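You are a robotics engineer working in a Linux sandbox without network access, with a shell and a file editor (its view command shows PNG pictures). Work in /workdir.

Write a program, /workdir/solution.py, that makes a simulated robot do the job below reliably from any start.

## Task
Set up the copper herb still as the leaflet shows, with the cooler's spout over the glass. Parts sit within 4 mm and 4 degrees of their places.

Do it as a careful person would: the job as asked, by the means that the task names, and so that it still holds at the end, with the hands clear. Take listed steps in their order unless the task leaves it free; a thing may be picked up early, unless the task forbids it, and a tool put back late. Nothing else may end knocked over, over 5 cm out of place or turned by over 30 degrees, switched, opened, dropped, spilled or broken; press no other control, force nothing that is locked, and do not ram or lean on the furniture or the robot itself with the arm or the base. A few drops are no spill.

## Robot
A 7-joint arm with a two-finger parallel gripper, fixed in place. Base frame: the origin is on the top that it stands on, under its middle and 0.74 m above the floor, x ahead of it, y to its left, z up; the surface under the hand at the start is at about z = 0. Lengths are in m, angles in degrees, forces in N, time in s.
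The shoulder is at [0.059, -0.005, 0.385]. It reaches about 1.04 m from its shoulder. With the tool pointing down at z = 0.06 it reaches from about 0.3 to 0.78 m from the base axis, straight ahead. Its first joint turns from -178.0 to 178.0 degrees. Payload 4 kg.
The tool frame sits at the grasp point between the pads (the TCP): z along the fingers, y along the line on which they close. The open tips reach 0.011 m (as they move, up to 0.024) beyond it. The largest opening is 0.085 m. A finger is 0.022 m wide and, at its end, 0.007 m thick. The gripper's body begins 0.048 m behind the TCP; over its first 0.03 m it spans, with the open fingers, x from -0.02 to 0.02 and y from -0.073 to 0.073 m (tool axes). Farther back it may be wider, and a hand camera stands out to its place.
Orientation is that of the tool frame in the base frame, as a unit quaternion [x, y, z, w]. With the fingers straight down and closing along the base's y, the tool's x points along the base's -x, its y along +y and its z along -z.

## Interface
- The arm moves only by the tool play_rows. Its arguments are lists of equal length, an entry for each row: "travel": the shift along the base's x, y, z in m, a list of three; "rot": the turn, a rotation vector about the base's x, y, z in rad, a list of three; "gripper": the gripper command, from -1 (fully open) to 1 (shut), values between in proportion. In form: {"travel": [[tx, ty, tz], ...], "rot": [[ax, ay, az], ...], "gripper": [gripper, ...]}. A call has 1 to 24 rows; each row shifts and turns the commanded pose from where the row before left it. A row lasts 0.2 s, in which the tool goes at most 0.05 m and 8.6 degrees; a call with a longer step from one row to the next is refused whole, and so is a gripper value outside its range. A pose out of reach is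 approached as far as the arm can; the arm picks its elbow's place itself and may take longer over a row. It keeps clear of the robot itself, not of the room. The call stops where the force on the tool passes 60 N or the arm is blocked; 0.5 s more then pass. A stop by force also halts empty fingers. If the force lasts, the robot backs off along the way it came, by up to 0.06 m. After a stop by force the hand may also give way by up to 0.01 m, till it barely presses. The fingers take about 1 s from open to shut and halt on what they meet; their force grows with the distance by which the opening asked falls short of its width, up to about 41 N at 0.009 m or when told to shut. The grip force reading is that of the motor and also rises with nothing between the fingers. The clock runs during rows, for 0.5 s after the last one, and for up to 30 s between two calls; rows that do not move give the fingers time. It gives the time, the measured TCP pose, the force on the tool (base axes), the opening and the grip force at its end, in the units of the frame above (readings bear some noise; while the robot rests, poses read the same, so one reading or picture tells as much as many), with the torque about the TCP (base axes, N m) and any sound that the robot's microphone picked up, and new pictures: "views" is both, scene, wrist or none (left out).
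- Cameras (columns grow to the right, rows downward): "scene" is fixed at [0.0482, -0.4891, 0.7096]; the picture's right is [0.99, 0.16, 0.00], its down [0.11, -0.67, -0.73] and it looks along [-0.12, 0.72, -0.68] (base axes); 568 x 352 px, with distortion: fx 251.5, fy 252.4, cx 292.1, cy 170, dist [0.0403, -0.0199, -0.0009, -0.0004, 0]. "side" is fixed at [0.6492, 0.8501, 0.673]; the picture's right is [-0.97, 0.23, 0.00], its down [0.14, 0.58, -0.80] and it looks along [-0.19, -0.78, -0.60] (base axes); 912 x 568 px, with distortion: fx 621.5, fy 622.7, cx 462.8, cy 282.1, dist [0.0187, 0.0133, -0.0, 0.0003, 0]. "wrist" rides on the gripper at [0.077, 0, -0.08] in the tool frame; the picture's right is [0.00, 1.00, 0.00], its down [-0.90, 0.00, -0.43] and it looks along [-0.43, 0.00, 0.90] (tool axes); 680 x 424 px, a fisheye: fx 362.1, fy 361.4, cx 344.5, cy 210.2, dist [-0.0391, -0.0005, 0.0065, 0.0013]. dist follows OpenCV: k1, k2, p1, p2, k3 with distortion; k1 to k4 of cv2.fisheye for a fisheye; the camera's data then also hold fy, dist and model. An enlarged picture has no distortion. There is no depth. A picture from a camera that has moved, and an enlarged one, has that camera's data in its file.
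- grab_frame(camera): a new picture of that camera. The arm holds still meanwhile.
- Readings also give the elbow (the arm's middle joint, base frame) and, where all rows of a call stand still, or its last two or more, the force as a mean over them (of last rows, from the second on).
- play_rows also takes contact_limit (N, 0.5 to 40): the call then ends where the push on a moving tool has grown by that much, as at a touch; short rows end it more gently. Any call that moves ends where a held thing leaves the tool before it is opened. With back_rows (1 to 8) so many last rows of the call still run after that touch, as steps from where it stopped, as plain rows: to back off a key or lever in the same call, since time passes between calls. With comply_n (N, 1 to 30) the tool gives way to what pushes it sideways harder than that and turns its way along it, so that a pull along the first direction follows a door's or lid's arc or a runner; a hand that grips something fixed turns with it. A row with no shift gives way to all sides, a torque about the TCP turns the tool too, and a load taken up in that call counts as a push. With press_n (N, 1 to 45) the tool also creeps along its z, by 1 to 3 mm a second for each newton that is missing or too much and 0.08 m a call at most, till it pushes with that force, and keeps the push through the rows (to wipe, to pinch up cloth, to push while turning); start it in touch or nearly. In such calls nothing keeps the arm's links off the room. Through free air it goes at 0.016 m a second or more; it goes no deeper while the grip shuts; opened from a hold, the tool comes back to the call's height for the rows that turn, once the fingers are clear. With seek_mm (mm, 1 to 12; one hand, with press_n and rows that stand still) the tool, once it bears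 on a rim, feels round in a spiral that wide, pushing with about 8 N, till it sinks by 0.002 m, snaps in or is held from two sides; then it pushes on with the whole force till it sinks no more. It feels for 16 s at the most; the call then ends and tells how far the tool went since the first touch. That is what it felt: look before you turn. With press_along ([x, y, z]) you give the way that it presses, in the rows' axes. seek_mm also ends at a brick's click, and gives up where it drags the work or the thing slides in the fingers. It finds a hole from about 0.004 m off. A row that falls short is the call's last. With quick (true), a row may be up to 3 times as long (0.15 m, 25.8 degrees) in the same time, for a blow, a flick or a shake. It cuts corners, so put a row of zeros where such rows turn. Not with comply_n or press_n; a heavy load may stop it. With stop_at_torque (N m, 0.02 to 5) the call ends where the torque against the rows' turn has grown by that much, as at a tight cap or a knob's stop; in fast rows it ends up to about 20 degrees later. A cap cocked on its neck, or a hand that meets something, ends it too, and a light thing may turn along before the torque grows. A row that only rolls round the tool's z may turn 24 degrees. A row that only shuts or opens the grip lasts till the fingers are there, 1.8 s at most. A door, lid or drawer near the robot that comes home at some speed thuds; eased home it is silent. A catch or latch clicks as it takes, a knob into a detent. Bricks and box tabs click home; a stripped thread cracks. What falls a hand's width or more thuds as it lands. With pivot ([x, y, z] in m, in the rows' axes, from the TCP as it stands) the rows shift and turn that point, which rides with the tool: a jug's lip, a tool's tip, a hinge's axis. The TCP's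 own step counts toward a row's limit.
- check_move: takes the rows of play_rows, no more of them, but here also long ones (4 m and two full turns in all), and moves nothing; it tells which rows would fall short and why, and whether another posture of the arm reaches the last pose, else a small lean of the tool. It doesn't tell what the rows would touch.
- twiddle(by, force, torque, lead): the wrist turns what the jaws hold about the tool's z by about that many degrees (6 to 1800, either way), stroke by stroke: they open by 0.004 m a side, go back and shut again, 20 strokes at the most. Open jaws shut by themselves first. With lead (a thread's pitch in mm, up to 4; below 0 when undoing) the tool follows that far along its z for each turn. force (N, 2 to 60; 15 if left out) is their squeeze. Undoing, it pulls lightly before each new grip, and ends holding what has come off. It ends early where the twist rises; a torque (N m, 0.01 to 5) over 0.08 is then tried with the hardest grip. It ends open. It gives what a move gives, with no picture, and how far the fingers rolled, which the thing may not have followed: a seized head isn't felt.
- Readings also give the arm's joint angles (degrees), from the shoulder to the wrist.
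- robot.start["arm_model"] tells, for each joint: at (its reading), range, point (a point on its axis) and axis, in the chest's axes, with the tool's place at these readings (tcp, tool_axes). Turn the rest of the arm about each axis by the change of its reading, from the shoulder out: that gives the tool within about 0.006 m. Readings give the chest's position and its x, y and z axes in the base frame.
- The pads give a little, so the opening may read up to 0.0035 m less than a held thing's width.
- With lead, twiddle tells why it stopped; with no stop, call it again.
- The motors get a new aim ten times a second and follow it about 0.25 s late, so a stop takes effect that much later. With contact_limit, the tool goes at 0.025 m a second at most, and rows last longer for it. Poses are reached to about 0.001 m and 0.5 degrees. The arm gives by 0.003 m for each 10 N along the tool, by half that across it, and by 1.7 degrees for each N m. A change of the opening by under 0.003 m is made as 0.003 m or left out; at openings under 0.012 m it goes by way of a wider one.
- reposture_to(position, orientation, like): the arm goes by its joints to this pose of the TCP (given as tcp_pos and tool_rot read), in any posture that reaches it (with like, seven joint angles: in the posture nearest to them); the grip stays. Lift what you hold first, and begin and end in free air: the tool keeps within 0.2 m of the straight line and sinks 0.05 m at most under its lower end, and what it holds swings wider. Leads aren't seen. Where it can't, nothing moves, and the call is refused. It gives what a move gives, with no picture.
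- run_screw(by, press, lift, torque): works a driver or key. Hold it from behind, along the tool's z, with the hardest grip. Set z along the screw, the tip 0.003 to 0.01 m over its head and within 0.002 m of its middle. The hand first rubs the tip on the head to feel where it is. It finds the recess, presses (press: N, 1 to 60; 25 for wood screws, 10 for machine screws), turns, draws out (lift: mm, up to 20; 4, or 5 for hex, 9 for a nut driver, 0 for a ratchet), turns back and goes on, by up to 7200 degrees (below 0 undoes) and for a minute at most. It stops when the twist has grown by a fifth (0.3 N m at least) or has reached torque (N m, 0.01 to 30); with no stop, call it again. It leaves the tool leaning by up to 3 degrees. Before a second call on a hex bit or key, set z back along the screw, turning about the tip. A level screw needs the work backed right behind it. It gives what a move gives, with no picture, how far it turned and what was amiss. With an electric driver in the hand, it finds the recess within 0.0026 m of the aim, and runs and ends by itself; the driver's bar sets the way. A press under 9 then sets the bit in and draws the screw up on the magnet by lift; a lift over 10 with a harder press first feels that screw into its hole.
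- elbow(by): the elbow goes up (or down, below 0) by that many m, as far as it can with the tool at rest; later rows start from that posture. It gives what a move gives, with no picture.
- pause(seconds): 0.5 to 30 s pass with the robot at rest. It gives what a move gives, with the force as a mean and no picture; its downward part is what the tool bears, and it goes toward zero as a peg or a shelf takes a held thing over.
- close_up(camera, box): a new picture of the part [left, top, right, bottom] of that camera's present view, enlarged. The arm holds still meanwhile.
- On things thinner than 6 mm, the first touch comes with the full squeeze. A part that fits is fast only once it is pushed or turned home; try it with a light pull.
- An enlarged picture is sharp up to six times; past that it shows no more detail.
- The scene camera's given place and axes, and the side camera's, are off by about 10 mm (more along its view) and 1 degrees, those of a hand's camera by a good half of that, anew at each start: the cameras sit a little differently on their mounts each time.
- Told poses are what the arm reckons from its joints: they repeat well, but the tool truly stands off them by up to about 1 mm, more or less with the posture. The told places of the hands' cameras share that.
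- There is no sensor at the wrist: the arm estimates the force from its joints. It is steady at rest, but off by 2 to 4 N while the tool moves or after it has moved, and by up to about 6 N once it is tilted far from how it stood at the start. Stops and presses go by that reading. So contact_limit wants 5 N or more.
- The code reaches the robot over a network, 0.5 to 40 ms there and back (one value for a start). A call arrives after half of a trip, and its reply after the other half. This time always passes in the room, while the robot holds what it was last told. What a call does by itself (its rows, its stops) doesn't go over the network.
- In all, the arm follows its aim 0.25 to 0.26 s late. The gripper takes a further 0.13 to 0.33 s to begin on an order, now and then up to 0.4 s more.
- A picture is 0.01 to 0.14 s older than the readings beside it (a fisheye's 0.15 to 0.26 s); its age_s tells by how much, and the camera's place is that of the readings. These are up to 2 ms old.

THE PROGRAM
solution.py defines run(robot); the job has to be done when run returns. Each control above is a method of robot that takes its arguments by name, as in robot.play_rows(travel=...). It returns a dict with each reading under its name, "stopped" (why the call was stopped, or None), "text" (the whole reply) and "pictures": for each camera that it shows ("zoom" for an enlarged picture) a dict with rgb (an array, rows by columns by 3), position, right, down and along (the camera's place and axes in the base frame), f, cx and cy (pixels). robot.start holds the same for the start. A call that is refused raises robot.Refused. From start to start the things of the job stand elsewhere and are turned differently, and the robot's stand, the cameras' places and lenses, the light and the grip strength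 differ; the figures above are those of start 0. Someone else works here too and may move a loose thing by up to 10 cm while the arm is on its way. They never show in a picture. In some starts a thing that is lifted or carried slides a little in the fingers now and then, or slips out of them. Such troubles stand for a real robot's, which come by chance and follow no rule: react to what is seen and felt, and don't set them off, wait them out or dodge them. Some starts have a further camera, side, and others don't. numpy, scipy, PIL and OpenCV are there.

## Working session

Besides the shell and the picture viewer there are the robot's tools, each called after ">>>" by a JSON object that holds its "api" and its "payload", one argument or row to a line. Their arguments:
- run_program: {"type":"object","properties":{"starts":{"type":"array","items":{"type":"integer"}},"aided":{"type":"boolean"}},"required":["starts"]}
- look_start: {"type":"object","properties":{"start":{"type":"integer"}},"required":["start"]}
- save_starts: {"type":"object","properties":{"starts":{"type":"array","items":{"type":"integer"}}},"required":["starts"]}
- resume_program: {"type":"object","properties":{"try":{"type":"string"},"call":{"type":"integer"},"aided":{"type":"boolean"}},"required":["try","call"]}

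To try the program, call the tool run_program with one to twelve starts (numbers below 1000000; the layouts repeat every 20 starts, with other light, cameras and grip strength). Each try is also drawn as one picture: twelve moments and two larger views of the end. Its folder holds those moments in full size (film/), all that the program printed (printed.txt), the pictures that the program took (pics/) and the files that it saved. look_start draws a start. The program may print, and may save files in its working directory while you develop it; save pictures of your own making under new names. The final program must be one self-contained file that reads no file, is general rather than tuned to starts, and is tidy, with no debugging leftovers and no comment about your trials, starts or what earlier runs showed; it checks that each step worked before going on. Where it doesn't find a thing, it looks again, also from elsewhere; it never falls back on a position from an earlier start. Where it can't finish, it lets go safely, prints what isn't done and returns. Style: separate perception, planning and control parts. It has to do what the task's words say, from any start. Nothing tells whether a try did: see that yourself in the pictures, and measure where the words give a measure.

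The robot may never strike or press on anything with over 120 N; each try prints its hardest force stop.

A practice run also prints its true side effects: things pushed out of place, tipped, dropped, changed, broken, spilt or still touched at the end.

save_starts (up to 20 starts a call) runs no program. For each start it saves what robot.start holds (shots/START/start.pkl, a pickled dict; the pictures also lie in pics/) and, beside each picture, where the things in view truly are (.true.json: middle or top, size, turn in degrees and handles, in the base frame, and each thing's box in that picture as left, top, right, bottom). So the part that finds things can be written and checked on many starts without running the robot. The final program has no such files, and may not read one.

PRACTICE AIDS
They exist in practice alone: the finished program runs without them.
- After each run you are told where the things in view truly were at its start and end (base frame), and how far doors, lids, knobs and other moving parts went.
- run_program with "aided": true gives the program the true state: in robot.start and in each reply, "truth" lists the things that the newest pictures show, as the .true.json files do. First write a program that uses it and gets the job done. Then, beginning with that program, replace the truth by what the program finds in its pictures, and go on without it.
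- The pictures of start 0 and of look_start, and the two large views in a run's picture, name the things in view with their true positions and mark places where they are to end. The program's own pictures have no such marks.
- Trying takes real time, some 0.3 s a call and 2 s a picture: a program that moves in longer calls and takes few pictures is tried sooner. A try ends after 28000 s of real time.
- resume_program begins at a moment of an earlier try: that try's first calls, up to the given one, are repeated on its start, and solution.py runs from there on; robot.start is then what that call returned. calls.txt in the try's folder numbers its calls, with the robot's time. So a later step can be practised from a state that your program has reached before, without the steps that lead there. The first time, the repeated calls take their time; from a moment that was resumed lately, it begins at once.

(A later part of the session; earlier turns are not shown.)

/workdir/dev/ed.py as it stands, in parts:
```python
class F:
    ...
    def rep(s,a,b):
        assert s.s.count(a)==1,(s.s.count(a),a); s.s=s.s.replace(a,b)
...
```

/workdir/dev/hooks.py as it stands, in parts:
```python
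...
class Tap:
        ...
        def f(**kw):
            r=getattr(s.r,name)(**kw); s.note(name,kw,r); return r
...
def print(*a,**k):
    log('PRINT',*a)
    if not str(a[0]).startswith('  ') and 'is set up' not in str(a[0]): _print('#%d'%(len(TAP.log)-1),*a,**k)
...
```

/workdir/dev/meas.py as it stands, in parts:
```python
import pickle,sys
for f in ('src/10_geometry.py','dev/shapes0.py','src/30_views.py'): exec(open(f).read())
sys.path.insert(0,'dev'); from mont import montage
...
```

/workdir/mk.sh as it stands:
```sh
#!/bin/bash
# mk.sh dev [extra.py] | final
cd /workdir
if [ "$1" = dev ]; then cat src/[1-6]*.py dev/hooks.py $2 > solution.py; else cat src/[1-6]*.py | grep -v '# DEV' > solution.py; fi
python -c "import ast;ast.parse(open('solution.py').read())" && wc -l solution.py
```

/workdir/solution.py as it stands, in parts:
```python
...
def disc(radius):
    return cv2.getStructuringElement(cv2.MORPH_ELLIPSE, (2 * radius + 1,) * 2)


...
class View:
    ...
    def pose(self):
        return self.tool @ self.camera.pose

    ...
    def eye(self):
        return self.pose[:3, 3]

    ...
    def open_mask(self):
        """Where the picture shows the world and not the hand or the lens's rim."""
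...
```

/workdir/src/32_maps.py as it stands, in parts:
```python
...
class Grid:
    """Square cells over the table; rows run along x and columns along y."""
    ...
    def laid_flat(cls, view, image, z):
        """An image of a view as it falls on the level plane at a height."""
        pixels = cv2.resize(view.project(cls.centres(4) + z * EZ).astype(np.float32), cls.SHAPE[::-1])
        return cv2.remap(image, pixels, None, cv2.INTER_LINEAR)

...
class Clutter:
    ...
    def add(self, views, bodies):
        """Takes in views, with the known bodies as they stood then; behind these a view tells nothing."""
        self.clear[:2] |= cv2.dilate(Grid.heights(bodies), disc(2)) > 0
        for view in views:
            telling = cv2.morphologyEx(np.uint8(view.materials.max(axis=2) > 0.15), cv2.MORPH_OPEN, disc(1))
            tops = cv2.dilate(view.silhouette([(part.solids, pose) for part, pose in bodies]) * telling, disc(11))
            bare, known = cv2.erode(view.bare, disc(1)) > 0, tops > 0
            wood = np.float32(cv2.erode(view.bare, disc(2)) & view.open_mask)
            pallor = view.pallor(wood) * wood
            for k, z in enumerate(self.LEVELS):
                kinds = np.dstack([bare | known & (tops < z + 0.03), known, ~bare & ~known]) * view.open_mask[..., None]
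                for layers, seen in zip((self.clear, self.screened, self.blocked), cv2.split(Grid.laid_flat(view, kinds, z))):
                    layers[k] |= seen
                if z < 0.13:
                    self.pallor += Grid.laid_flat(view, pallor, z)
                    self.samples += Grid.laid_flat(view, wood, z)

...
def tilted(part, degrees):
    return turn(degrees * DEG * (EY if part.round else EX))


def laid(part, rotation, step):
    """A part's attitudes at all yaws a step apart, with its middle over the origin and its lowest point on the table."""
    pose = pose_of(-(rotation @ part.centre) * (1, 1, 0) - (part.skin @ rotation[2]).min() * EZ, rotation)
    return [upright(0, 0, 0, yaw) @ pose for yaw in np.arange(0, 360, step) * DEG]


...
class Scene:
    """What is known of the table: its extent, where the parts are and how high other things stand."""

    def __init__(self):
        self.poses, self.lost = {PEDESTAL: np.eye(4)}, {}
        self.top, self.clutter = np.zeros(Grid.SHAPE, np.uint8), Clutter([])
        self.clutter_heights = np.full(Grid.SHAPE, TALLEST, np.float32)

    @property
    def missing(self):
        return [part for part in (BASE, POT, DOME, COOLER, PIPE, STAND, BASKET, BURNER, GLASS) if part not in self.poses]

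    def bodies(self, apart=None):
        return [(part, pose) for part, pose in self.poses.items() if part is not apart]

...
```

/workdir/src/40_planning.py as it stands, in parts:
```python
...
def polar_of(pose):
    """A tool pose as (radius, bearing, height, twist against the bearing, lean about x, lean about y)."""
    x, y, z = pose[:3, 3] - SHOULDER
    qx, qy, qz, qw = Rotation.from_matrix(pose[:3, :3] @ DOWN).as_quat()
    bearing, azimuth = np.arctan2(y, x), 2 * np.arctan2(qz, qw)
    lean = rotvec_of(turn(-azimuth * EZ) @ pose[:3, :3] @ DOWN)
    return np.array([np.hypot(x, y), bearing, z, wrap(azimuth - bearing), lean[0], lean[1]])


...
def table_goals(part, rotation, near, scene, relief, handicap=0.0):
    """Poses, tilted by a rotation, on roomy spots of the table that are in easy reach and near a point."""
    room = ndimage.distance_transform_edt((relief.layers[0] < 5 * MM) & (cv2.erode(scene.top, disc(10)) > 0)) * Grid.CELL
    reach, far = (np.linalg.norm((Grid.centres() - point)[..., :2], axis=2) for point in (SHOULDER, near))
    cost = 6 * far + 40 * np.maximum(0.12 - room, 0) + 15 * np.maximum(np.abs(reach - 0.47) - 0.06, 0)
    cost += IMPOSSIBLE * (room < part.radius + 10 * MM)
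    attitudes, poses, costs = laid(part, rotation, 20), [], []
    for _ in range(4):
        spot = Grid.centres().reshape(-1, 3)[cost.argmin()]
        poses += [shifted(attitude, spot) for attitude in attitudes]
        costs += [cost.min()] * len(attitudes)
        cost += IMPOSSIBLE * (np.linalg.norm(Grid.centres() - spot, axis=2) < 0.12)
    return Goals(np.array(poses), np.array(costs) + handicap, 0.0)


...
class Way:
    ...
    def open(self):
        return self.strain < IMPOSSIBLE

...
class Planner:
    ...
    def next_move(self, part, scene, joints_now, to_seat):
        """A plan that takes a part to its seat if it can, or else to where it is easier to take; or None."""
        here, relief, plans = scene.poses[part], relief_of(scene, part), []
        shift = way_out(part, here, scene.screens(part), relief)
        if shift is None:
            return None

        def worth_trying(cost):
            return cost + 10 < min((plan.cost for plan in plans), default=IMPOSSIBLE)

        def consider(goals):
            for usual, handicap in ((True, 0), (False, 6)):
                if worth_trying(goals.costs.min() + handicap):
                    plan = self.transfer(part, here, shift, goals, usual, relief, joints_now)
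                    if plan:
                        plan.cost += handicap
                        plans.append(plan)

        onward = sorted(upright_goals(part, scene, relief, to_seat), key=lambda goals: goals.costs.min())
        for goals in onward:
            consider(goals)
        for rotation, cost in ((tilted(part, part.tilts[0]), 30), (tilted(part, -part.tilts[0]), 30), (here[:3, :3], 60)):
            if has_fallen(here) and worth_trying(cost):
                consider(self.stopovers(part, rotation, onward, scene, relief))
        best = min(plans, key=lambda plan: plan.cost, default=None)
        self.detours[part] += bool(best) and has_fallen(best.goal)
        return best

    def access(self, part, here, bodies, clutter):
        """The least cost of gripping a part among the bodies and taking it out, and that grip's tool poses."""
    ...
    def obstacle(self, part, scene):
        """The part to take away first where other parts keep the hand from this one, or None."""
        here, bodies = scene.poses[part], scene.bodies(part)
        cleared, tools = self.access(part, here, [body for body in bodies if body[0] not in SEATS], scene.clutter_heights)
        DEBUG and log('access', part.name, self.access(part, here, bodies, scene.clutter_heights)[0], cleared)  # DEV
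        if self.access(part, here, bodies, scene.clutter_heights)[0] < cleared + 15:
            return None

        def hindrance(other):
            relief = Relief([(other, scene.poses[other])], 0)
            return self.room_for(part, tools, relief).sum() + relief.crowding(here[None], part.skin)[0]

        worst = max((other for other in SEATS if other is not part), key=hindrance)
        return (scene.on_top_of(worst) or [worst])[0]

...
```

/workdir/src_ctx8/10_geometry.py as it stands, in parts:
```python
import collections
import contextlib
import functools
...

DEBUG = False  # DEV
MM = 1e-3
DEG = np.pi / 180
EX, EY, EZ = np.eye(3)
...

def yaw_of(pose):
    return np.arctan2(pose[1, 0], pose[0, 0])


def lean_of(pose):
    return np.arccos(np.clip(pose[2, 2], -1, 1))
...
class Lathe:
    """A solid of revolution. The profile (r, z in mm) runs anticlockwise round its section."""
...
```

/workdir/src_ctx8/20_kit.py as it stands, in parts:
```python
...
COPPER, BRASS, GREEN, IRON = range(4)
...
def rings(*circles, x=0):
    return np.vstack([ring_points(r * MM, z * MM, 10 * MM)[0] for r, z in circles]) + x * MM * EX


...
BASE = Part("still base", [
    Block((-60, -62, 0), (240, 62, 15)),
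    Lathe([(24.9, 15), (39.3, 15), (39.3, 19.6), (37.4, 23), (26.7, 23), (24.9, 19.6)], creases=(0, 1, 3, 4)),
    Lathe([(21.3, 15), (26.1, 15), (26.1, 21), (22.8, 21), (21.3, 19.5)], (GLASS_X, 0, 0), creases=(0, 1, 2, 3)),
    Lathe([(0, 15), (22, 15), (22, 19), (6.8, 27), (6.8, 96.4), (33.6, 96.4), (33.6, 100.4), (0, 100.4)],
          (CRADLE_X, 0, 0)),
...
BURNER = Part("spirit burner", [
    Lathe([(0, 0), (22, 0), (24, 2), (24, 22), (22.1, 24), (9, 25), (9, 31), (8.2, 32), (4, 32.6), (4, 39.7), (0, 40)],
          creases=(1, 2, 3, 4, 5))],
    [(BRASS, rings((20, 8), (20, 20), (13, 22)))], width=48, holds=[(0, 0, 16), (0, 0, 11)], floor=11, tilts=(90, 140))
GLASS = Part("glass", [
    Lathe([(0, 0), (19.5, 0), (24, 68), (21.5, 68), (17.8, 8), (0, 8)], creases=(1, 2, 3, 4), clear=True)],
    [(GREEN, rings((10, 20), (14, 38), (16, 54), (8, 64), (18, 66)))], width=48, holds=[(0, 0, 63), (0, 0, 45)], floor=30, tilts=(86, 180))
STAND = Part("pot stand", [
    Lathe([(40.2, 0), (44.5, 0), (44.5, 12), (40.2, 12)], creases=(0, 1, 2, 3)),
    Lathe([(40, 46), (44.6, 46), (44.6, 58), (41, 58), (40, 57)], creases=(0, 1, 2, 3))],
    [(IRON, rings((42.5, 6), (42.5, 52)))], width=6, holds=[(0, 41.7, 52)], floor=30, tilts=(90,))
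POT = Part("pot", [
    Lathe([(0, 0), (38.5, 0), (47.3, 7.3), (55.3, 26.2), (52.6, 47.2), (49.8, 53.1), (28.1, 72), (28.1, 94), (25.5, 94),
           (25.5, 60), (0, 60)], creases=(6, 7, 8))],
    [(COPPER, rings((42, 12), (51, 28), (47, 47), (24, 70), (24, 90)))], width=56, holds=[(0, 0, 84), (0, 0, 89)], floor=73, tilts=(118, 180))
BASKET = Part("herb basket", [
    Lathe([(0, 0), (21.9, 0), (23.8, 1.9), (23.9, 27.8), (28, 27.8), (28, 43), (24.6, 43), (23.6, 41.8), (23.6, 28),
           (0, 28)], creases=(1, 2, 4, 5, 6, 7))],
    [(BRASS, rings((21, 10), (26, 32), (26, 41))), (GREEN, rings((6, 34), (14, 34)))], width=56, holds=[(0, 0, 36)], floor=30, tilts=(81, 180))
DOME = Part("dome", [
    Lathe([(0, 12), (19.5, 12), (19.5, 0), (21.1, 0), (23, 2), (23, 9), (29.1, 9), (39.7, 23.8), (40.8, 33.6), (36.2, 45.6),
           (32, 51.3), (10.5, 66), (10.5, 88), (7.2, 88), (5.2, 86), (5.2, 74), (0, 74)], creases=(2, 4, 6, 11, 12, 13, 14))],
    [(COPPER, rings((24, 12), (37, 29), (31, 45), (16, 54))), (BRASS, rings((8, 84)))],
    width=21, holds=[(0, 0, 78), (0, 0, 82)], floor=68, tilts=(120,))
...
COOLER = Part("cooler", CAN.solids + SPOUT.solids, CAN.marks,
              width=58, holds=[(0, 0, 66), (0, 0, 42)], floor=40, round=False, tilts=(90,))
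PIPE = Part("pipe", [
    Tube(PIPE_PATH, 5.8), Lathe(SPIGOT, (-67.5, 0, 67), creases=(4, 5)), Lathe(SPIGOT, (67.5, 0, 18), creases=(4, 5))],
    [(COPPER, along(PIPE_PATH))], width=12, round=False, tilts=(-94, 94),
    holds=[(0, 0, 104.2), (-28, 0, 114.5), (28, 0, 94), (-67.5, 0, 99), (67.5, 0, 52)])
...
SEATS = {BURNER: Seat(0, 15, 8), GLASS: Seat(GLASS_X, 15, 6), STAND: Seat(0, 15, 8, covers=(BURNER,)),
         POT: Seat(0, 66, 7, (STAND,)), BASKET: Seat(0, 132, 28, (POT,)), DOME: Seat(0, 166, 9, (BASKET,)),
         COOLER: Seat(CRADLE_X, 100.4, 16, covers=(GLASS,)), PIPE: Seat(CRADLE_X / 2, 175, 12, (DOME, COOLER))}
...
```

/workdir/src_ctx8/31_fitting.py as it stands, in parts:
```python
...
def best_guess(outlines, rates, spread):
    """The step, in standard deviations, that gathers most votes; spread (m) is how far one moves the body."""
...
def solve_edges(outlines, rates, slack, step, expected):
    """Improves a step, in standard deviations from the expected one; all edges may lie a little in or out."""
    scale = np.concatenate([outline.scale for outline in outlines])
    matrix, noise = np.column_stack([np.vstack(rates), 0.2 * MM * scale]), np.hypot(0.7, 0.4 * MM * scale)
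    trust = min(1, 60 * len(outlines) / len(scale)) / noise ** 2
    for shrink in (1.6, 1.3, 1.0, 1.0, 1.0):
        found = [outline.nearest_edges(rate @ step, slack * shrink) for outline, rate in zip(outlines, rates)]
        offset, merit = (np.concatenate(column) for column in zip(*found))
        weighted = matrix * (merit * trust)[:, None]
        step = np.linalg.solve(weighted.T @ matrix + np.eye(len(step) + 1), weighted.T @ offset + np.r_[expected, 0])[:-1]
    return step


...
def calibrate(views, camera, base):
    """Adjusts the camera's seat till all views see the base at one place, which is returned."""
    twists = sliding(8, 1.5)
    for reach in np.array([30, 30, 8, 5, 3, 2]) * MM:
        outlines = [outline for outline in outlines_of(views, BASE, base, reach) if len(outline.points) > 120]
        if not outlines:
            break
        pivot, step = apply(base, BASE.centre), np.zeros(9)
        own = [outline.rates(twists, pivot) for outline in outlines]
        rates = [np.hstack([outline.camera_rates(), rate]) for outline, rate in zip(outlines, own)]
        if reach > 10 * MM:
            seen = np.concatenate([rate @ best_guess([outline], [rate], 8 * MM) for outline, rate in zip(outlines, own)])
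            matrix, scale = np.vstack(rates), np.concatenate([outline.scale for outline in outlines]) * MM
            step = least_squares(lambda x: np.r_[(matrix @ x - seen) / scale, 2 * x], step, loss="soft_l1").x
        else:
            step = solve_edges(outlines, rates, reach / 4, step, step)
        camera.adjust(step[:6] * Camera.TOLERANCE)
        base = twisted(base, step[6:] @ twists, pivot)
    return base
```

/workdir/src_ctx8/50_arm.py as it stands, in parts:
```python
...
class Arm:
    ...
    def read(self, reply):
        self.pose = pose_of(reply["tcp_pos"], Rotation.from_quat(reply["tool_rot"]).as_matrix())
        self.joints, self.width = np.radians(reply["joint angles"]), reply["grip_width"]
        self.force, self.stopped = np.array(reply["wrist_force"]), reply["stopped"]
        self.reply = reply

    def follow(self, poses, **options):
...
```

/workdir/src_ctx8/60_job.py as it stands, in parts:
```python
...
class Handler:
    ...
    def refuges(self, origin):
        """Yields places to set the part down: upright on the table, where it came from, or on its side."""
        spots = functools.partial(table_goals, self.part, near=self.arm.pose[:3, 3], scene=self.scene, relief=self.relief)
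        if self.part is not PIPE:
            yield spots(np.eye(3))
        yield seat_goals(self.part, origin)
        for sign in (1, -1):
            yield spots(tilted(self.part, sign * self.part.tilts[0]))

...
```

```bash
cd /workdir && PYTHONPATH=dev python - <<'EOF'
from ed import F
with F('src/10_geometry.py') as f:
    f.rep('''import collections
import contextlib''','''"""Sets up the copper herb still with the hand camera alone.

The parts go on in the leaflet's order: burner, glass, pot stand, pot, herb basket, dome, cooler and pipe.
Perception lays models of the parts on the pictures and maps what else is on the table, planning picks grips,
postures and ways, and control carries them out, checks each step and makes good what goes wrong.
"""

import collections
import contextlib''')
with F('src/20_kit.py') as f:
    f.rep('''    [(GREEN, rings((10, 20), (14, 38), (16, 54), (8, 64), (18, 66)))], width=48, holds=[(0, 0, 63), (0, 0, 45)], floor=30, tilts=(86, 180))''',
'''    [(GREEN, rings((10, 20), (14, 38), (16, 54), (8, 64), (18, 66)))],
    width=48, holds=[(0, 0, 63), (0, 0, 45)], floor=30, tilts=(86, 180))''')
    f.rep('''    [(COPPER, rings((42, 12), (51, 28), (47, 47), (24, 70), (24, 90)))], width=56, holds=[(0, 0, 84), (0, 0, 89)], floor=73, tilts=(118, 180))''',
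'''    [(COPPER, rings((42, 12), (51, 28), (47, 47), (24, 70), (24, 90)))],
    width=56, holds=[(0, 0, 84), (0, 0, 89)], floor=73, tilts=(118, 180))''')
    f.rep('''    [(BRASS, rings((21, 10), (26, 32), (26, 41))), (GREEN, rings((6, 34), (14, 34)))], width=56, holds=[(0, 0, 36)], floor=30, tilts=(81, 180))''',
'''    [(BRASS, rings((21, 10), (26, 32), (26, 41))), (GREEN, rings((6, 34), (14, 34)))],
    width=56, holds=[(0, 0, 36)], floor=30, tilts=(81, 180))''')
    f.rep('''    Lathe([(0, 12), (19.5, 12), (19.5, 0), (21.1, 0), (23, 2), (23, 9), (29.1, 9), (39.7, 23.8), (40.8, 33.6), (36.2, 45.6),
           (32, 51.3), (10.5, 66), (10.5, 88), (7.2, 88), (5.2, 86), (5.2, 74), (0, 74)], creases=(2, 4, 6, 11, 12, 13, 14))],''',
'''    Lathe([(0, 12), (19.5, 12), (19.5, 0), (21.1, 0), (23, 2), (23, 9), (29.1, 9), (39.7, 23.8), (40.8, 33.6),
           (36.2, 45.6), (32, 51.3), (10.5, 66), (10.5, 88), (7.2, 88), (5.2, 86), (5.2, 74), (0, 74)],
          creases=(2, 4, 6, 11, 12, 13, 14))],''')
    f.rep('''    [(BRASS, rings((20, 8), (20, 20), (13, 22)))], width=48, holds=[(0, 0, 16), (0, 0, 11)], floor=11, tilts=(90, 140))''',
'''    [(BRASS, rings((20, 8), (20, 20), (13, 22)))],
    width=48, holds=[(0, 0, 16), (0, 0, 11)], floor=11, tilts=(90, 140))''')
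with F('src/31_fitting.py') as f:
    f.rep('''        step = np.linalg.solve(weighted.T @ matrix + np.eye(len(step) + 1), weighted.T @ offset + np.r_[expected, 0])[:-1]''',
'''        normal = weighted.T @ matrix + np.eye(len(step) + 1)
        step = np.linalg.solve(normal, weighted.T @ offset + np.r_[expected, 0])[:-1]''')
    f.rep('''            seen = np.concatenate([rate @ best_guess([outline], [rate], 8 * MM) for outline, rate in zip(outlines, own)])''',
'''            seen = np.hstack([rate @ best_guess([outline], [rate], 8 * MM) for outline, rate in zip(outlines, own)])''')
with F('src/32_maps.py') as f:
    f.rep('''                kinds = np.dstack([bare | known & (tops < z + 0.03), known, ~bare & ~known]) * view.open_mask[..., None]
                for layers, seen in zip((self.clear, self.screened, self.blocked), cv2.split(Grid.laid_flat(view, kinds, z))):
''','''                kinds = np.dstack([bare | known & (tops < z + 0.03), known, ~bare & ~known]) * view.open_mask[..., None]
                kinds = cv2.split(Grid.laid_flat(view, kinds, z))
                for layers, seen in zip((self.clear, self.screened, self.blocked), kinds):
''')
    f.rep('''    """A part's attitudes at all yaws a step apart, with its middle over the origin and its lowest point on the table."""''',
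'''    """A part's attitudes at all yaws a step apart, as it rests on the table with its middle over the origin."""''')
    f.rep('''        return [part for part in (BASE, POT, DOME, COOLER, PIPE, STAND, BASKET, BURNER, GLASS) if part not in self.poses]''',
'''        return [part for part in self.EASIEST_FIRST if part not in self.poses]''')
    f.rep('''    """What is known of the table: its extent, where the parts are and how high other things stand."""
''','''    """What is known of the table: its extent, where the parts are and how high other things stand."""
    EASIEST_FIRST = (BASE, POT, DOME, COOLER, PIPE, STAND, BASKET, BURNER, GLASS)
''')
with F('src/40_planning.py') as f:
    f.rep('''    room = ndimage.distance_transform_edt((relief.layers[0] < 5 * MM) & (cv2.erode(scene.top, disc(10)) > 0)) * Grid.CELL
''','''    empty = (relief.layers[0] < 5 * MM) & (cv2.erode(scene.top, disc(10)) > 0)
    room = ndimage.distance_transform_edt(empty) * Grid.CELL
''')
    f.rep('''        for rotation, cost in ((tilted(part, part.tilts[0]), 30), (tilted(part, -part.tilts[0]), 30), (here[:3, :3], 60)):
''','''        on_its_side = [(tilted(part, sign * part.tilts[0]), 30) for sign in (1, -1)]
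        for rotation, cost in (*on_its_side, (here[:3, :3], 60)):
''')
    f.rep('''        here, bodies = scene.poses[part], scene.bodies(part)
        cleared, tools = self.access(part, here, [body for body in bodies if body[0] not in SEATS], scene.clutter_heights)
''','''        here, bodies = scene.poses[part], scene.bodies(part)
        fixtures = [body for body in bodies if body[0] not in SEATS]
        cleared, tools = self.access(part, here, fixtures, scene.clutter_heights)
''')
with F('src/50_arm.py') as f:
    f.rep('''        self.force, self.stopped = np.array(reply["wrist_force"]), reply["stopped"]
        self.reply = reply
''','''        self.stopped = reply["stopped"]
        self.force = np.array(reply["wrist_force"])  # DEV
''')
with F('src/60_job.py') as f:
    f.rep('''        spots = functools.partial(table_goals, self.part, near=self.arm.pose[:3, 3], scene=self.scene, relief=self.relief)
''','''        spots = functools.partial(table_goals, self.part, near=self.arm.pose[:3, 3], scene=self.scene,
                                  relief=self.relief)
''')
EOF
grep -n 'arm.reply\|\.force' src/*.py dev/hooks.py dev/inject.py dev/restore.py | cut -c1-140
./mk.sh final && awk 'length>120 {print FILENAME": "FNR": "length}' solution.py
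cat > /tmp/unused.py <<'EOF'
import ast,re,collections
s=open('/workdir/solution.py').read(); t=ast.parse(s)
names=set()
for n in ast.walk(t):
    if isinstance(n,(ast.FunctionDef,ast.ClassDef)): names.add(n.name)
    if isinstance(n,ast.Name) and isinstance(n.ctx,ast.Store): names.add(n.id)
    if isinstance(n,ast.Attribute) and isinstance(n.ctx,ast.Store): names.add(n.attr)
    if isinstance(n,ast.arg): names.add(n.arg)
    if isinstance(n,ast.alias): names.add(n.asname or n.name)
print([n for n in names if len(re.findall(r'\b'+re.escape(n)+r'\b',s))<2])
EOF
python /tmp/unused.py
```

```text
src/50_arm.py:25:        self.force = np.array(reply["wrist_force"])  # DEV
src/60_job.py:265:        log('touch', part.name, (arm.pose[:3, 3] - tool_at(0)[:3, 3]) / MM, arm.force, bool(arm.stopped))  # DEV
2213 solution.py
['yaw_of', 'qx', 'qy', '__post_init__']
```

```bash
cd /workdir && PYTHONPATH=dev python - <<'EOF'
from ed import F
with F('src/10_geometry.py') as f:
    f.rep('''def yaw_of(pose):
    return np.arctan2(pose[1, 0], pose[0, 0])


''','')
    f.rep('''DEBUG = False  # DEV
''','''DEBUG = False  # DEV
yaw_of = lambda pose: np.arctan2(pose[1, 0], pose[0, 0])  # DEV
''')
with F('src/40_planning.py') as f:
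    f.rep("qx, qy, qz, qw = Rotation","*_, qz, qw = Rotation")
EOF
./mk.sh final && python /tmp/unused.py; python - <<'EOF'
import importlib.util
s=importlib.util.spec_from_file_location('s','/workdir/solution.py'); m=importlib.util.module_from_spec(s)
import sys; sys.modules['s']=m; s.loader.exec_module(m); print('ok')
EOF
rm -rf src_ctx9a; cp -r src src_ctx9a
```

```text
2209 solution.py
['__post_init__']
ok
```

>>> {"api": "run_program", "payload": {
  "starts": [100,101,102,103,104,105,106,107,108,109,110,111]
}}

```text
start 100: the program ran to its end; ended at 1218 s after 549 calls; force stops 0; side effects: none; picture: runs/031_start100/film.png
truly, at the start (base frame, m): still base middle [0.355, 0.136, 0.058], turned 127.0 degrees; spirit burner middle [0.512, 0.245, 0.02], turned -6.0 degrees; iron pot stand middle [0.684, 0.347, 0.029], turned -154.0 degrees; copper still pot middle [0.68, 0.142, 0.047], turned -151.0 degrees; herb basket middle [0.811, 0.286, 0.022], turned -132.0 degrees; copper onion dome middle [0.153, -0.149, 0.044], turned 145.0 degrees; liqueur glass middle [0.231, -0.259, 0.034], turned 147.0 degrees; copper cooler middle [0.391, -0.158, 0.053], turned -104.0 degrees; swan neck pipe middle [0.546, -0.008, 0.074], turned -136.0 degrees; pipe rest middle [0.546, -0.008, 0.04], turned -136.0 degrees; leaflet middle [0.659, -0.211, 0.133], turned -139.0 degrees
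truly, at the end (base frame, m): still base middle [0.355, 0.136, 0.058], turned 127.0 degrees; spirit burner middle [0.409, 0.063, 0.035], turned -29.0 degrees; iron pot stand middle [0.409, 0.063, 0.044], turned -116.0 degrees; copper still pot middle [0.409, 0.064, 0.113], turned -166.0 degrees; herb basket middle [0.409, 0.064, 0.154], turned 127.0 degrees; copper onion dome middle [0.409, 0.064, 0.21], turned -164.0 degrees; liqueur glass middle [0.288, 0.225, 0.049], turned -101.0 degrees; copper cooler middle [0.316, 0.188, 0.153], turned 128.0 degrees; swan neck pipe middle [0.369, 0.118, 0.249], turned 127.0 degrees; pipe rest middle [0.546, -0.008, 0.04], turned -136.0 degrees
Setback: the spirit burner is not where it should be.
Setback: the dome slipped out of the fingers.
Setback: the dome slipped out of the fingers.
Setback: the cooler slipped out of the fingers.
Setback: the cooler slipped out of the fingers.
The still is set up.

start 101: the program ran to its end; ended at 571 s after 294 calls; force stops 0; side effects: none; picture: runs/031_start101/film.png
truly, at the start (base frame, m): still base middle [0.299, 0.001, 0.058], turned 60.0 degrees; spirit burner middle [0.554, 0.139, 0.02], turned 75.0 degrees; iron pot stand middle [0.611, 0.263, 0.029], turned -143.0 degrees; copper still pot middle [0.536, -0.019, 0.047], turned -136.0 degrees; herb basket middle [0.632, 0.075, 0.022], turned -156.0 degrees; copper onion dome middle [0.051, -0.191, 0.044], turned 127.0 degrees; liqueur glass middle [0.07, -0.302, 0.034], turned -25.0 degrees; copper cooler middle [0.261, -0.303, 0.053], turned -10.0 degrees; swan neck pipe middle [0.383, -0.192, 0.074], turned -165.0 degrees; ball of twine middle [0.757, 0.219, 0.035], turned -135.0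 degrees
truly, at the end (base frame, m): still base middle [0.299, 0.001, 0.058], turned 60.0 degrees; spirit burner middle [0.255, -0.077, 0.035], turned -60.0 degrees; iron pot stand middle [0.255, -0.077, 0.044], turned 87.0 degrees; copper still pot middle [0.254, -0.077, 0.113], turned 133.0 degrees; herb basket middle [0.254, -0.077, 0.154], turned 100.0 degrees; copper onion dome middle [0.255, -0.077, 0.21], turned -158.0 degrees; liqueur glass middle [0.357, 0.097, 0.049], turned 108.0 degrees; copper cooler middle [0.333, 0.057, 0.153], turned 60.0 degrees; swan neck pipe middle [0.289, -0.018, 0.249], turned 59.0 degrees; pipe rest middle [0.383, -0.192, 0.04], turned -165.0 degrees
Setback: the pot stand is not where it should be.
The still is set up.

start 102: the program ran to its end; ended at 582 s after 289 calls; force stops 0; side effects: none; picture: runs/031_start102/film.png
truly, at the start (base frame, m): still base middle [0.162, -0.462, 0.058], turned -1.0 degrees; spirit burner middle [0.203, -0.046, 0.02], turned 12.0 degrees; iron pot stand middle [0.161, -0.232, 0.029], turned -23.0 degrees; copper still pot middle [0.378, -0.146, 0.047], turned 4.0 degrees; herb basket middle [0.392, 0.017, 0.022], turned 71.0 degrees; copper onion dome middle [0.155, -0.705, 0.044], turned 13.0 degrees; liqueur glass middle [0.315, -0.673, 0.034], turned 113.0 degrees; copper cooler middle [0.157, -0.581, 0.053], turned 172.0 degrees; swan neck pipe middle [0.426, -0.385, 0.074], turned -89.0 degrees; wicker basket middle [0.61, 0.06, 0.065], turned -88.0 degrees; leaflet middle [0.605, -0.419, 0.133], turned -81.0 degrees; pipe rest middle [0.426, -0.385, 0.04], turned -89.0 degrees; ball of twine middle [0.38, 0.14, 0.035], turned -90.0 degrees
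truly, at the end (base frame, m): still base middle [0.162, -0.462, 0.058], turned -1.0 degrees; spirit burner middle [0.072, -0.46, 0.035], turned 40.0 degrees; iron pot stand middle [0.072, -0.459, 0.044], turned 36.0 degrees; copper still pot middle [0.071, -0.46, 0.113], turned 94.0 degrees; herb basket middle [0.072, -0.46, 0.154], turned -169.0 degrees; copper onion dome middle [0.072, -0.46, 0.21], turned 14.0 degrees; liqueur glass middle [0.273, -0.465, 0.049], turned 67.0 degrees; copper cooler middle [0.228, -0.464, 0.153], turned -1.0 degrees; swan neck pipe middle [0.139, -0.462, 0.249], turned -2.0 degrees
Setback: the dome is not where it should be.
The still is set up.

start 103: the program ran to its end; ended at 472 s after 252 calls; force stops 0; side effects: none; picture: runs/031_start103/film.png
truly, at the start (base frame, m): still base middle [0.429, -0.228, 0.058], turned 35.0 degrees; spirit burner middle [0.431, -0.008, 0.02], turned -43.0 degrees; iron pot stand middle [0.317, 0.062, 0.029], turned 100.0 degrees; copper still pot middle [0.532, 0.072, 0.047], turned -55.0 degrees; herb basket middle [0.366, 0.2, 0.022], turned 147.0 degrees; copper onion dome middle [0.748, -0.403, 0.044], turned -125.0 degrees; liqueur glass middle [0.58, -0.282, 0.034], turned -156.0 degrees; copper cooler middle [0.758, -0.225, 0.053], turned -92.0 degrees; swan neck pipe middle [0.644, -0.098, 0.074], turned -60.0 degrees; pipe rest middle [0.644, -0.098, 0.04], turned -60.0 degrees; leaflet middle [0.809, 0.087, 0.133], turned -50.0 degrees
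truly, at the end (base frame, m): still base middle [0.429, -0.228, 0.058], turned 35.0 degrees; spirit burner middle [0.354, -0.28, 0.035], turned -82.0 degrees; iron pot stand middle [0.355, -0.279, 0.044], turned 60.0 degrees; copper still pot middle [0.355, -0.28, 0.113], turned -25.0 degrees; herb basket middle [0.354, -0.28, 0.154], turned -93.0 degrees; copper onion dome middle [0.354, -0.28, 0.21], turned 160.0 degrees; liqueur glass middle [0.52, -0.163, 0.049], turned -134.0 degrees; copper cooler middle [0.481, -0.19, 0.153], turned 35.0 degrees; swan neck pipe middle [0.409, -0.241, 0.249], turned 35.0 degrees
The still is set up.

start 104: the program ran to its end; ended at 481 s after 255 calls; force stops 0; side effects: none; picture: runs/031_start104/film.png
truly, at the start (base frame, m): still base middle [0.464, 0.184, 0.058], turned 39.0 degrees; spirit burner middle [0.663, 0.203, 0.02], turned -30.0 degrees; iron pot stand middle [0.797, 0.429, 0.029], turned 139.0 degrees; copper still pot middle [0.75, 0.135, 0.047], turned -132.0 degrees; herb basket middle [0.699, 0.341, 0.022], turned -19.0 degrees; copper onion dome middle [0.298, -0.137, 0.044], turned -101.0 degrees; liqueur glass middle [0.366, -0.023, 0.034], turned 10.0 degrees; copper cooler middle [0.471, -0.151, 0.053], turned 170.0 degrees; swan neck pipe middle [0.577, 0.013, 0.074], turned -150.0 degrees; pipe rest middle [0.577, 0.013, 0.04], turned -150.0 degrees
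truly, at the end (base frame, m): still base middle [0.464, 0.184, 0.058], turned 39.0 degrees; spirit burner middle [0.395, 0.126, 0.035], turned -96.0 degrees; iron pot stand middle [0.394, 0.126, 0.044], turned 28.0 degrees; copper still pot middle [0.394, 0.126, 0.113], turned 168.0 degrees; herb basket middle [0.395, 0.127, 0.154], turned 41.0 degrees; copper onion dome middle [0.395, 0.126, 0.21], turned -57.0 degrees; liqueur glass middle [0.551, 0.255, 0.049], turned 49.0 degrees; copper cooler middle [0.516, 0.225, 0.153], turned 39.0 degrees; swan neck pipe middle [0.447, 0.169, 0.249], turned 39.0 degrees
The still is set up.

start 105: the program ran to its end; ended at 474 s after 254 calls; force stops 0; side effects: none; picture: runs/031_start105/film.png
truly, at the start (base frame, m): still base middle [0.547, 0.222, 0.058], turned 1.0 degrees; spirit burner middle [0.264, 0.337, 0.02], turned -33.0 degrees; iron pot stand middle [0.288, 0.155, 0.029], turned 157.0 degrees; copper still pot middle [0.384, 0.391, 0.047], turned 4.0 degrees; herb basket middle [0.1, 0.29, 0.022], turned 83.0 degrees; copper onion dome middle [0.885, 0.353, 0.044], turned 51.0 degrees; liqueur glass middle [0.73, 0.108, 0.034], turned 58.0 degrees; copper cooler middle [0.75, 0.336, 0.053], turned 99.0 degrees; swan neck pipe middle [0.602, 0.34, 0.074], turned -4.0 degrees; pipe rest middle [0.602, 0.34, 0.04], turned -4.0 degrees; leaflet middle [0.56, 0.631, 0.133], turned -6.0 degrees
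truly, at the end (base frame, m): still base middle [0.547, 0.222, 0.058], turned 1.0 degrees; spirit burner middle [0.458, 0.221, 0.035], turned -62.0 degrees; iron pot stand middle [0.456, 0.221, 0.044], turned 141.0 degrees; copper still pot middle [0.457, 0.221, 0.113], turned -11.0 degrees; herb basket middle [0.457, 0.221, 0.154], turned 38.0 degrees; copper onion dome middle [0.457, 0.22, 0.21], turned 5.0 degrees; liqueur glass middle [0.659, 0.223, 0.049], turned 44.0 degrees; copper cooler middle [0.612, 0.223, 0.153], turned 0.0 degrees; swan neck pipe middle [0.524, 0.222, 0.249], turned 1.0 degrees; pipe rest middle [0.602, 0.34, 0.04], turned -4.0 degrees
The still is set up.

start 106: the program ran to its end; ended at 639 s after 319 calls; force stops 0; side effects: none; picture: runs/031_start106/film.png
truly, at the start (base frame, m): still base middle [0.164, 0.322, 0.058], turned 124.0 degrees; spirit burner middle [0.352, 0.652, 0.02], turned -157.0 degrees; iron pot stand middle [0.125, 0.562, 0.029], turned 179.0 degrees; copper still pot middle [0.41, 0.53, 0.047], turned -170.0 degrees; herb basket middle [0.269, 0.592, 0.022], turned -88.0 degrees; copper onion dome middle [0.216, -0.074, 0.044], turned 28.0 degrees; liqueur glass middle [0.429, 0.33, 0.034], turned -70.0 degrees; copper cooler middle [0.356, 0.1, 0.053], turned -25.0 degrees; swan neck pipe middle [0.35, 0.301, 0.074], turned -90.0 degrees
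truly, at the end (base frame, m): still base middle [0.164, 0.322, 0.058], turned 124.0 degrees; spirit burner middle [0.215, 0.248, 0.035], turned -7.0 degrees; iron pot stand middle [0.215, 0.248, 0.044], turned 154.0 degrees; copper still pot middle [0.215, 0.248, 0.113], turned 100.0 degrees; herb basket middle [0.215, 0.248, 0.154], turned -133.0 degrees; copper onion dome middle [0.215, 0.248, 0.21], turned 118.0 degrees; liqueur glass middle [0.104, 0.415, 0.049], turned -111.0 degrees; copper cooler middle [0.128, 0.377, 0.153], turned 124.0 degrees; swan neck pipe middle [0.178, 0.304, 0.249], turned 124.0 degrees; pipe rest middle [0.35, 0.301, 0.04], turned -90.0 degrees; leaflet middle [0.619, 0.353, 0.133], turned -86.0 degrees
Setback: the spirit burner is not where it should be.
Setback: the glass is not where it should be.
The still is set up.

start 107: the program ran to its end; ended at 900 s after 429 calls; force stops 0; side effects: none; picture: runs/031_start107/film.png
truly, at the start (base frame, m): still base middle [0.331, -0.157, 0.058], turned 69.0 degrees; spirit burner middle [0.235, 0.357, 0.02], turned -150.0 degrees; iron pot stand middle [0.169, 0.218, 0.029], turned 128.0 degrees; copper still pot middle [0.408, 0.19, 0.047], turned -48.0 degrees; herb basket middle [0.302, 0.262, 0.022], turned -65.0 degrees; copper onion dome middle [0.672, -0.271, 0.044], turned -167.0 degrees; liqueur glass middle [0.623, -0.111, 0.034], turned -20.0 degrees; copper cooler middle [0.506, -0.308, 0.053], turned -81.0 degrees; swan neck pipe middle [0.521, -0.006, 0.074], turned -62.0 degrees
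truly, at the end (base frame, m): still base middle [0.331, -0.157, 0.058], turned 69.0 degrees; spirit burner middle [0.299, -0.241, 0.035], turned 70.0 degrees; iron pot stand middle [0.3, -0.242, 0.044], turned 37.0 degrees; copper still pot middle [0.299, -0.242, 0.113], turned -109.0 degrees; herb basket middle [0.3, -0.242, 0.154], turned -66.0 degrees; copper onion dome middle [0.3, -0.242, 0.21], turned -151.0 degrees; liqueur glass middle [0.37, -0.053, 0.049], turned 109.0 degrees; copper cooler middle [0.354, -0.097, 0.153], turned 70.0 degrees; swan neck pipe middle [0.323, -0.179, 0.249], turned 69.0 degrees
Setback: the spirit burner slipped out of the fingers.
Setback: the hand didn't get through (out of reach).
Setback: the spirit burner slipped out of the fingers.
Setback: the pot stand slipped out of the fingers.
The still is set up.

start 108: the program ran to its end; ended at 755 s after 380 calls; force stops 0; side effects: none; picture: runs/031_start108/film.png
truly, at the start (base frame, m): still base middle [0.435, -0.116, 0.058], turned 129.0 degrees; spirit burner middle [0.336, 0.072, 0.02], turned -51.0 degrees; iron pot stand middle [0.272, 0.143, 0.029], turned 56.0 degrees; copper still pot middle [0.463, 0.143, 0.047], turned 33.0 degrees; herb basket middle [0.347, 0.22, 0.022], turned -35.0 degrees; copper onion dome middle [0.591, -0.273, 0.044], turned 38.0 degrees; liqueur glass middle [0.655, -0.353, 0.034], turned 65.0 degrees; copper cooler middle [0.717, -0.095, 0.053], turned -157.0 degrees; swan neck pipe middle [0.55, -0.036, 0.074], turned -55.0 degrees; leaflet middle [0.72, 0.172, 0.133], turned -51.0 degrees; pipe rest middle [0.55, -0.036, 0.04], turned -55.0 degrees; wicker basket middle [0.389, 0.474, 0.065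], turned -43.0 degrees
truly, at the end (base frame, m): still base middle [0.435, -0.116, 0.058], turned 129.0 degrees; spirit burner middle [0.491, -0.185, 0.035], turned -103.0 degrees; iron pot stand middle [0.49, -0.186, 0.044], turned 5.0 degrees; copper still pot middle [0.491, -0.185, 0.113], turned -11.0 degrees; herb basket middle [0.491, -0.186, 0.154], turned -72.0 degrees; copper onion dome middle [0.49, -0.186, 0.21], turned 53.0 degrees; liqueur glass middle [0.365, -0.028, 0.049], turned 137.0 degrees; copper cooler middle [0.394, -0.065, 0.153], turned 129.0 degrees; swan neck pipe middle [0.449, -0.133, 0.249], turned 129.0 degrees; pipe rest middle [0.55, -0.036, 0.04], turned -55.0 degrees; leaflet middle [0.72, 0.172, 0.133], turned -51.0 degrees
Setback: the herb basket slipped out of the fingers.
Setback: the dome is not where it should be.
Setback: the cooler slipped out of the fingers.
The still is set up.

start 109: the program ran to its end; ended at 550 s after 288 calls; force stops 0; side effects: none; picture: runs/031_start109/film.png
truly, at the start (base frame, m): still base middle [0.339, 0.139, 0.058], turned 150.0 degrees; spirit burner middle [0.423, 0.269, 0.02], turned 4.0 degrees; iron pot stand middle [0.742, 0.22, 0.029], turned -133.0 degrees; copper still pot middle [0.614, 0.136, 0.047], turned -158.0 degrees; herb basket middle [0.645, 0.346, 0.022], turned -139.0 degrees; copper onion dome middle [0.199, -0.04, 0.044], turned 126.0 degrees; liqueur glass middle [0.285, -0.261, 0.034], turned 61.0 degrees; copper cooler middle [0.342, -0.136, 0.053], turned 133.0 degrees; swan neck pipe middle [0.5, -0.028, 0.074], turned -123.0 degrees; pipe rest middle [0.5, -0.028, 0.04], turned -123.0 degrees
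truly, at the end (base frame, m): still base middle [0.339, 0.139, 0.058], turned 150.0 degrees; spirit burner middle [0.417, 0.092, 0.035], turned -10.0 degrees; iron pot stand middle [0.417, 0.094, 0.044], turned 137.0 degrees; copper still pot middle [0.417, 0.094, 0.113], turned -143.0 degrees; herb basket middle [0.416, 0.094, 0.154], turned -139.0 degrees; copper onion dome middle [0.417, 0.094, 0.21], turned 96.0 degrees; liqueur glass middle [0.242, 0.196, 0.049], turned -15.0 degrees; copper cooler middle [0.283, 0.171, 0.153], turned 150.0 degrees; swan neck pipe middle [0.359, 0.127, 0.249], turned 150.0 degrees; pipe rest middle [0.5, -0.028, 0.04], turned -123.0 degrees
Setback: the hand didn't get through (stopped in row 18: the force on the tool changed by as much as was asked; the commanded pose now lies on the row's line, as far along as the tool got).
The still is set up.

start 110: the program ran to its end; ended at 567 s after 294 calls; force stops 0; side effects: none; picture: runs/031_start110/film.png
truly, at the start (base frame, m): still base middle [0.535, 0.169, 0.058], turned 14.0 degrees; spirit burner middle [0.098, 0.407, 0.02], turned 97.0 degrees; iron pot stand middle [0.239, 0.312, 0.029], turned 1.0 degrees; copper still pot middle [0.369, 0.396, 0.047], turned 82.0 degrees; herb basket middle [0.297, 0.174, 0.022], turned -109.0 degrees; copper onion dome middle [0.895, 0.214, 0.044], turned 109.0 degrees; liqueur glass middle [0.752, 0.15, 0.034], turned -109.0 degrees; copper cooler middle [0.785, 0.42, 0.053], turned -113.0 degrees; swan neck pipe middle [0.566, 0.421, 0.074], turned -17.0 degrees; wicker basket middle [0.09, 0.61, 0.065], turned 2.0 degrees; ball of twine middle [0.01, 0.38, 0.035], turned 0.0 degrees;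 pipe rest middle [0.566, 0.421, 0.04], turned -17.0 degrees; leaflet middle [0.551, 0.616, 0.133], turned 0.0 degrees
truly, at the end (base frame, m): still base middle [0.535, 0.169, 0.058], turned 14.0 degrees; spirit burner middle [0.449, 0.148, 0.035], turned -130.0 degrees; iron pot stand middle [0.45, 0.147, 0.044], turned -29.0 degrees; copper still pot middle [0.45, 0.148, 0.113], turned 52.0 degrees; herb basket middle [0.449, 0.148, 0.154], turned -143.0 degrees; copper onion dome middle [0.449, 0.147, 0.21], turned -162.0 degrees; liqueur glass middle [0.645, 0.198, 0.049], turned 146.0 degrees; copper cooler middle [0.599, 0.186, 0.153], turned 15.0 degrees; swan neck pipe middle [0.514, 0.164, 0.249], turned 14.0 degrees
Setback: the herb basket is not where it should be.
The still is set up.

start 111: the program ran to its end; ended at 476 s after 260 calls; force stops 0; side effects: none; picture: runs/031_start111/film.png
truly, at the start (base frame, m): still base middle [0.399, 0.156, 0.058], turned 142.0 degrees; spirit burner middle [0.487, 0.246, 0.02], turned -145.0 degrees; iron pot stand middle [0.631, 0.366, 0.029], turned 137.0 degrees; copper still pot middle [0.669, 0.095, 0.047], turned -137.0 degrees; herb basket middle [0.762, 0.214, 0.022], turned 179.0 degrees; copper onion dome middle [0.399, -0.186, 0.044], turned -38.0 degrees; liqueur glass middle [0.362, -0.092, 0.034], turned -122.0 degrees; copper cooler middle [0.229, -0.172, 0.053], turned -23.0 degrees; swan neck pipe middle [0.553, -0.05, 0.074], turned -105.0 degrees; leaflet middle [0.681, -0.211, 0.133], turned -133.0 degrees; lid middle [0.474, -0.446, 0.167], turned -135.0 degrees; pipe rest middle [0.553, -0.05, 0.04], turned -105.0 degrees; glass storage jar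 middle [0.474, -0.446, 0.082], turned -135.0 degrees; funnel middle [0.311, -0.41, 0.063], turned -115.0 degrees; lid middle [0.382, -0.566, 0.246], turned -125.0 degrees; liqueur bottle middle [0.382, -0.566, 0.127], turned -125.0 degrees
truly, at the end (base frame, m): still base middle [0.399, 0.156, 0.058], turned 142.0 degrees; spirit burner middle [0.471, 0.1, 0.035], turned -168.0 degrees; iron pot stand middle [0.47, 0.101, 0.044], turned 129.0 degrees; copper still pot middle [0.47, 0.101, 0.113], turned -137.0 degrees; herb basket middle [0.471, 0.101, 0.154], turned 119.0 degrees; copper onion dome middle [0.471, 0.101, 0.21], turned -8.0 degrees; liqueur glass middle [0.311, 0.225, 0.049], turned 35.0 degrees; copper cooler middle [0.348, 0.197, 0.153], turned 142.0 degrees; swan neck pipe middle [0.417, 0.142, 0.249], turned 142.0 degrees; pipe rest middle [0.553, -0.05, 0.04], turned -105.0 degrees
The still is set up.
```

```bash
cd /workdir; ls runs/031_start109 runs/031_start109/film | head -30; cat runs/031_start109/printed.txt | cut -c1-200; grep -n -i 'stop' runs/031_start109/calls.txt | cut -c1-220 | head -20
```

```text
runs/031_start109:
calls.txt
film
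film.png
pics
printed.txt
solution.py

runs/031_start109/film:
00_0s.png
01_26s.png
02_52s.png
03_83s.png
04_122s.png
05_156s.png
06_186s.png
07_231s.png
08_290s.png
09_361s.png
10_453s.png
11_550s.png
Setback: the hand didn't get through (stopped in row 18: the force on the tool changed by as much as was asked; the commanded pose now lies on the row's line, as far along as the tool got).
The still is set up.
```

View /workdir/runs/031_start109/film.png

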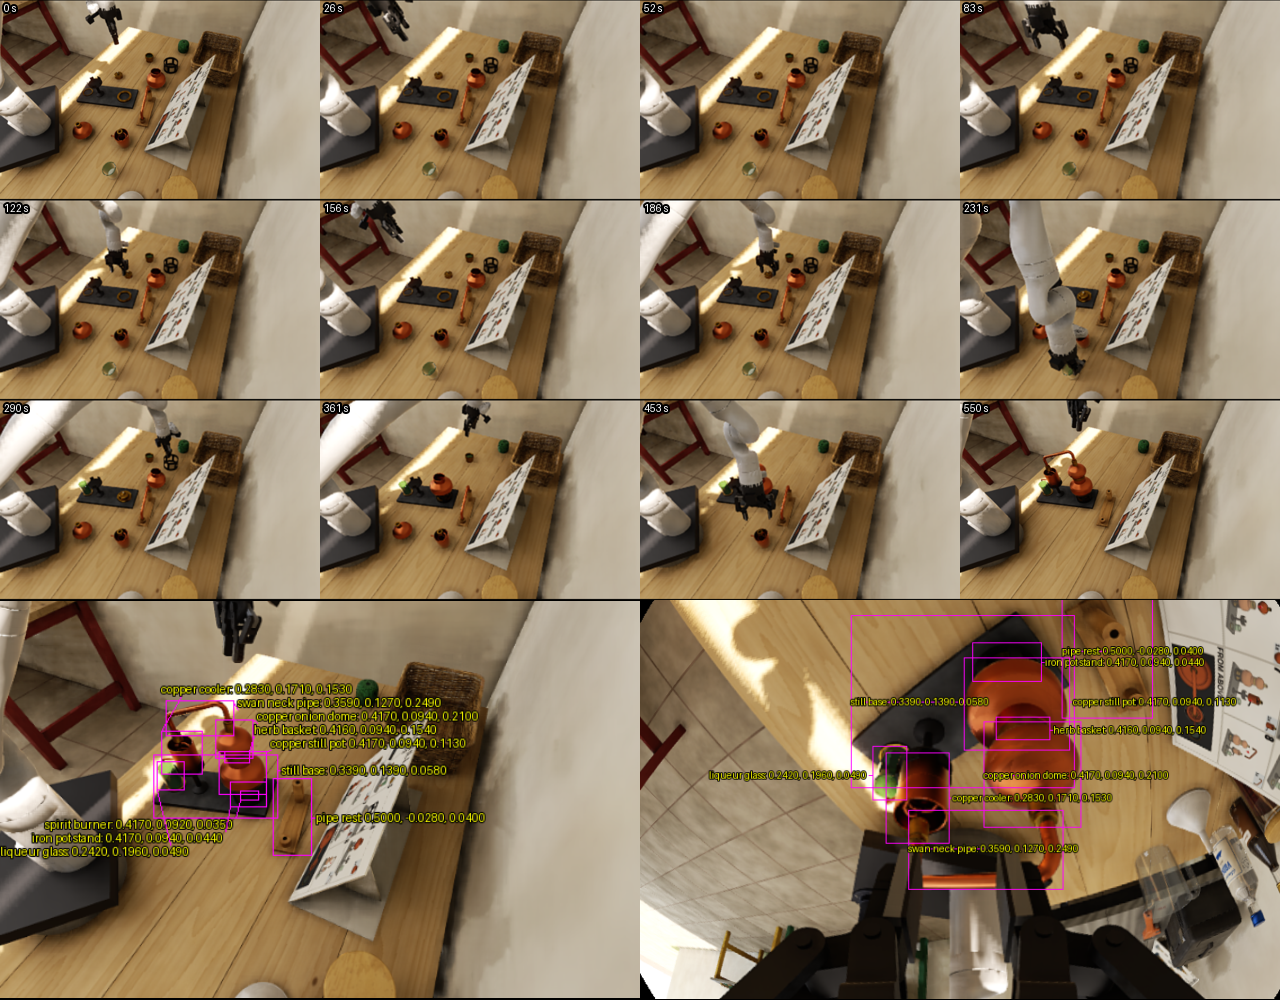

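```bash
cd /workdir && head -3 runs/031_start109/calls.txt | cut -c1-200; sed -n 45,90p runs/031_start109/calls.txt | cut -c1-60 | paste - - - | column -t | cut -c1-200; cat dev/calls.py
```

```text
1 5.5 s play_rows
2 7.2 s play_rows
3 8.3 s pause
import pickle,sys
L=pickle.load(open(sys.argv[1]+'/log.pkl','rb'))
std={'stopped','text','time','tcp_pos','tool_rot','wrist_force','moment','grip_width','gripper_force','joint angles','elbow','truth','chest position','chest axes','mean force',"joints allow a turn about the tool's z of",'call','name','tag','tcp','rot','w','pics','cal','poses','held','clutter'}
for e in L[int(sys.argv[2]):int(sys.argv[3])+1]:
    print(e['call'],e['name'],e['tag'],e.get('time'),e['tcp'],'w',e['w'],e.get('gripper_force'),e.get('wrist_force'),(e.get('stopped') or '')[:60],'')
    if len(sys.argv)>4:
        for t in e.get('truth') or []:
            if sys.argv[4] in t['name']: print('     ',t['centre'],t['yaw'],t['tilt'])bash: column: command not found
```

```bash
cd /workdir && cp solution.py final_031.py && ./mk.sh dev
```

```text
2288 solution.py
```

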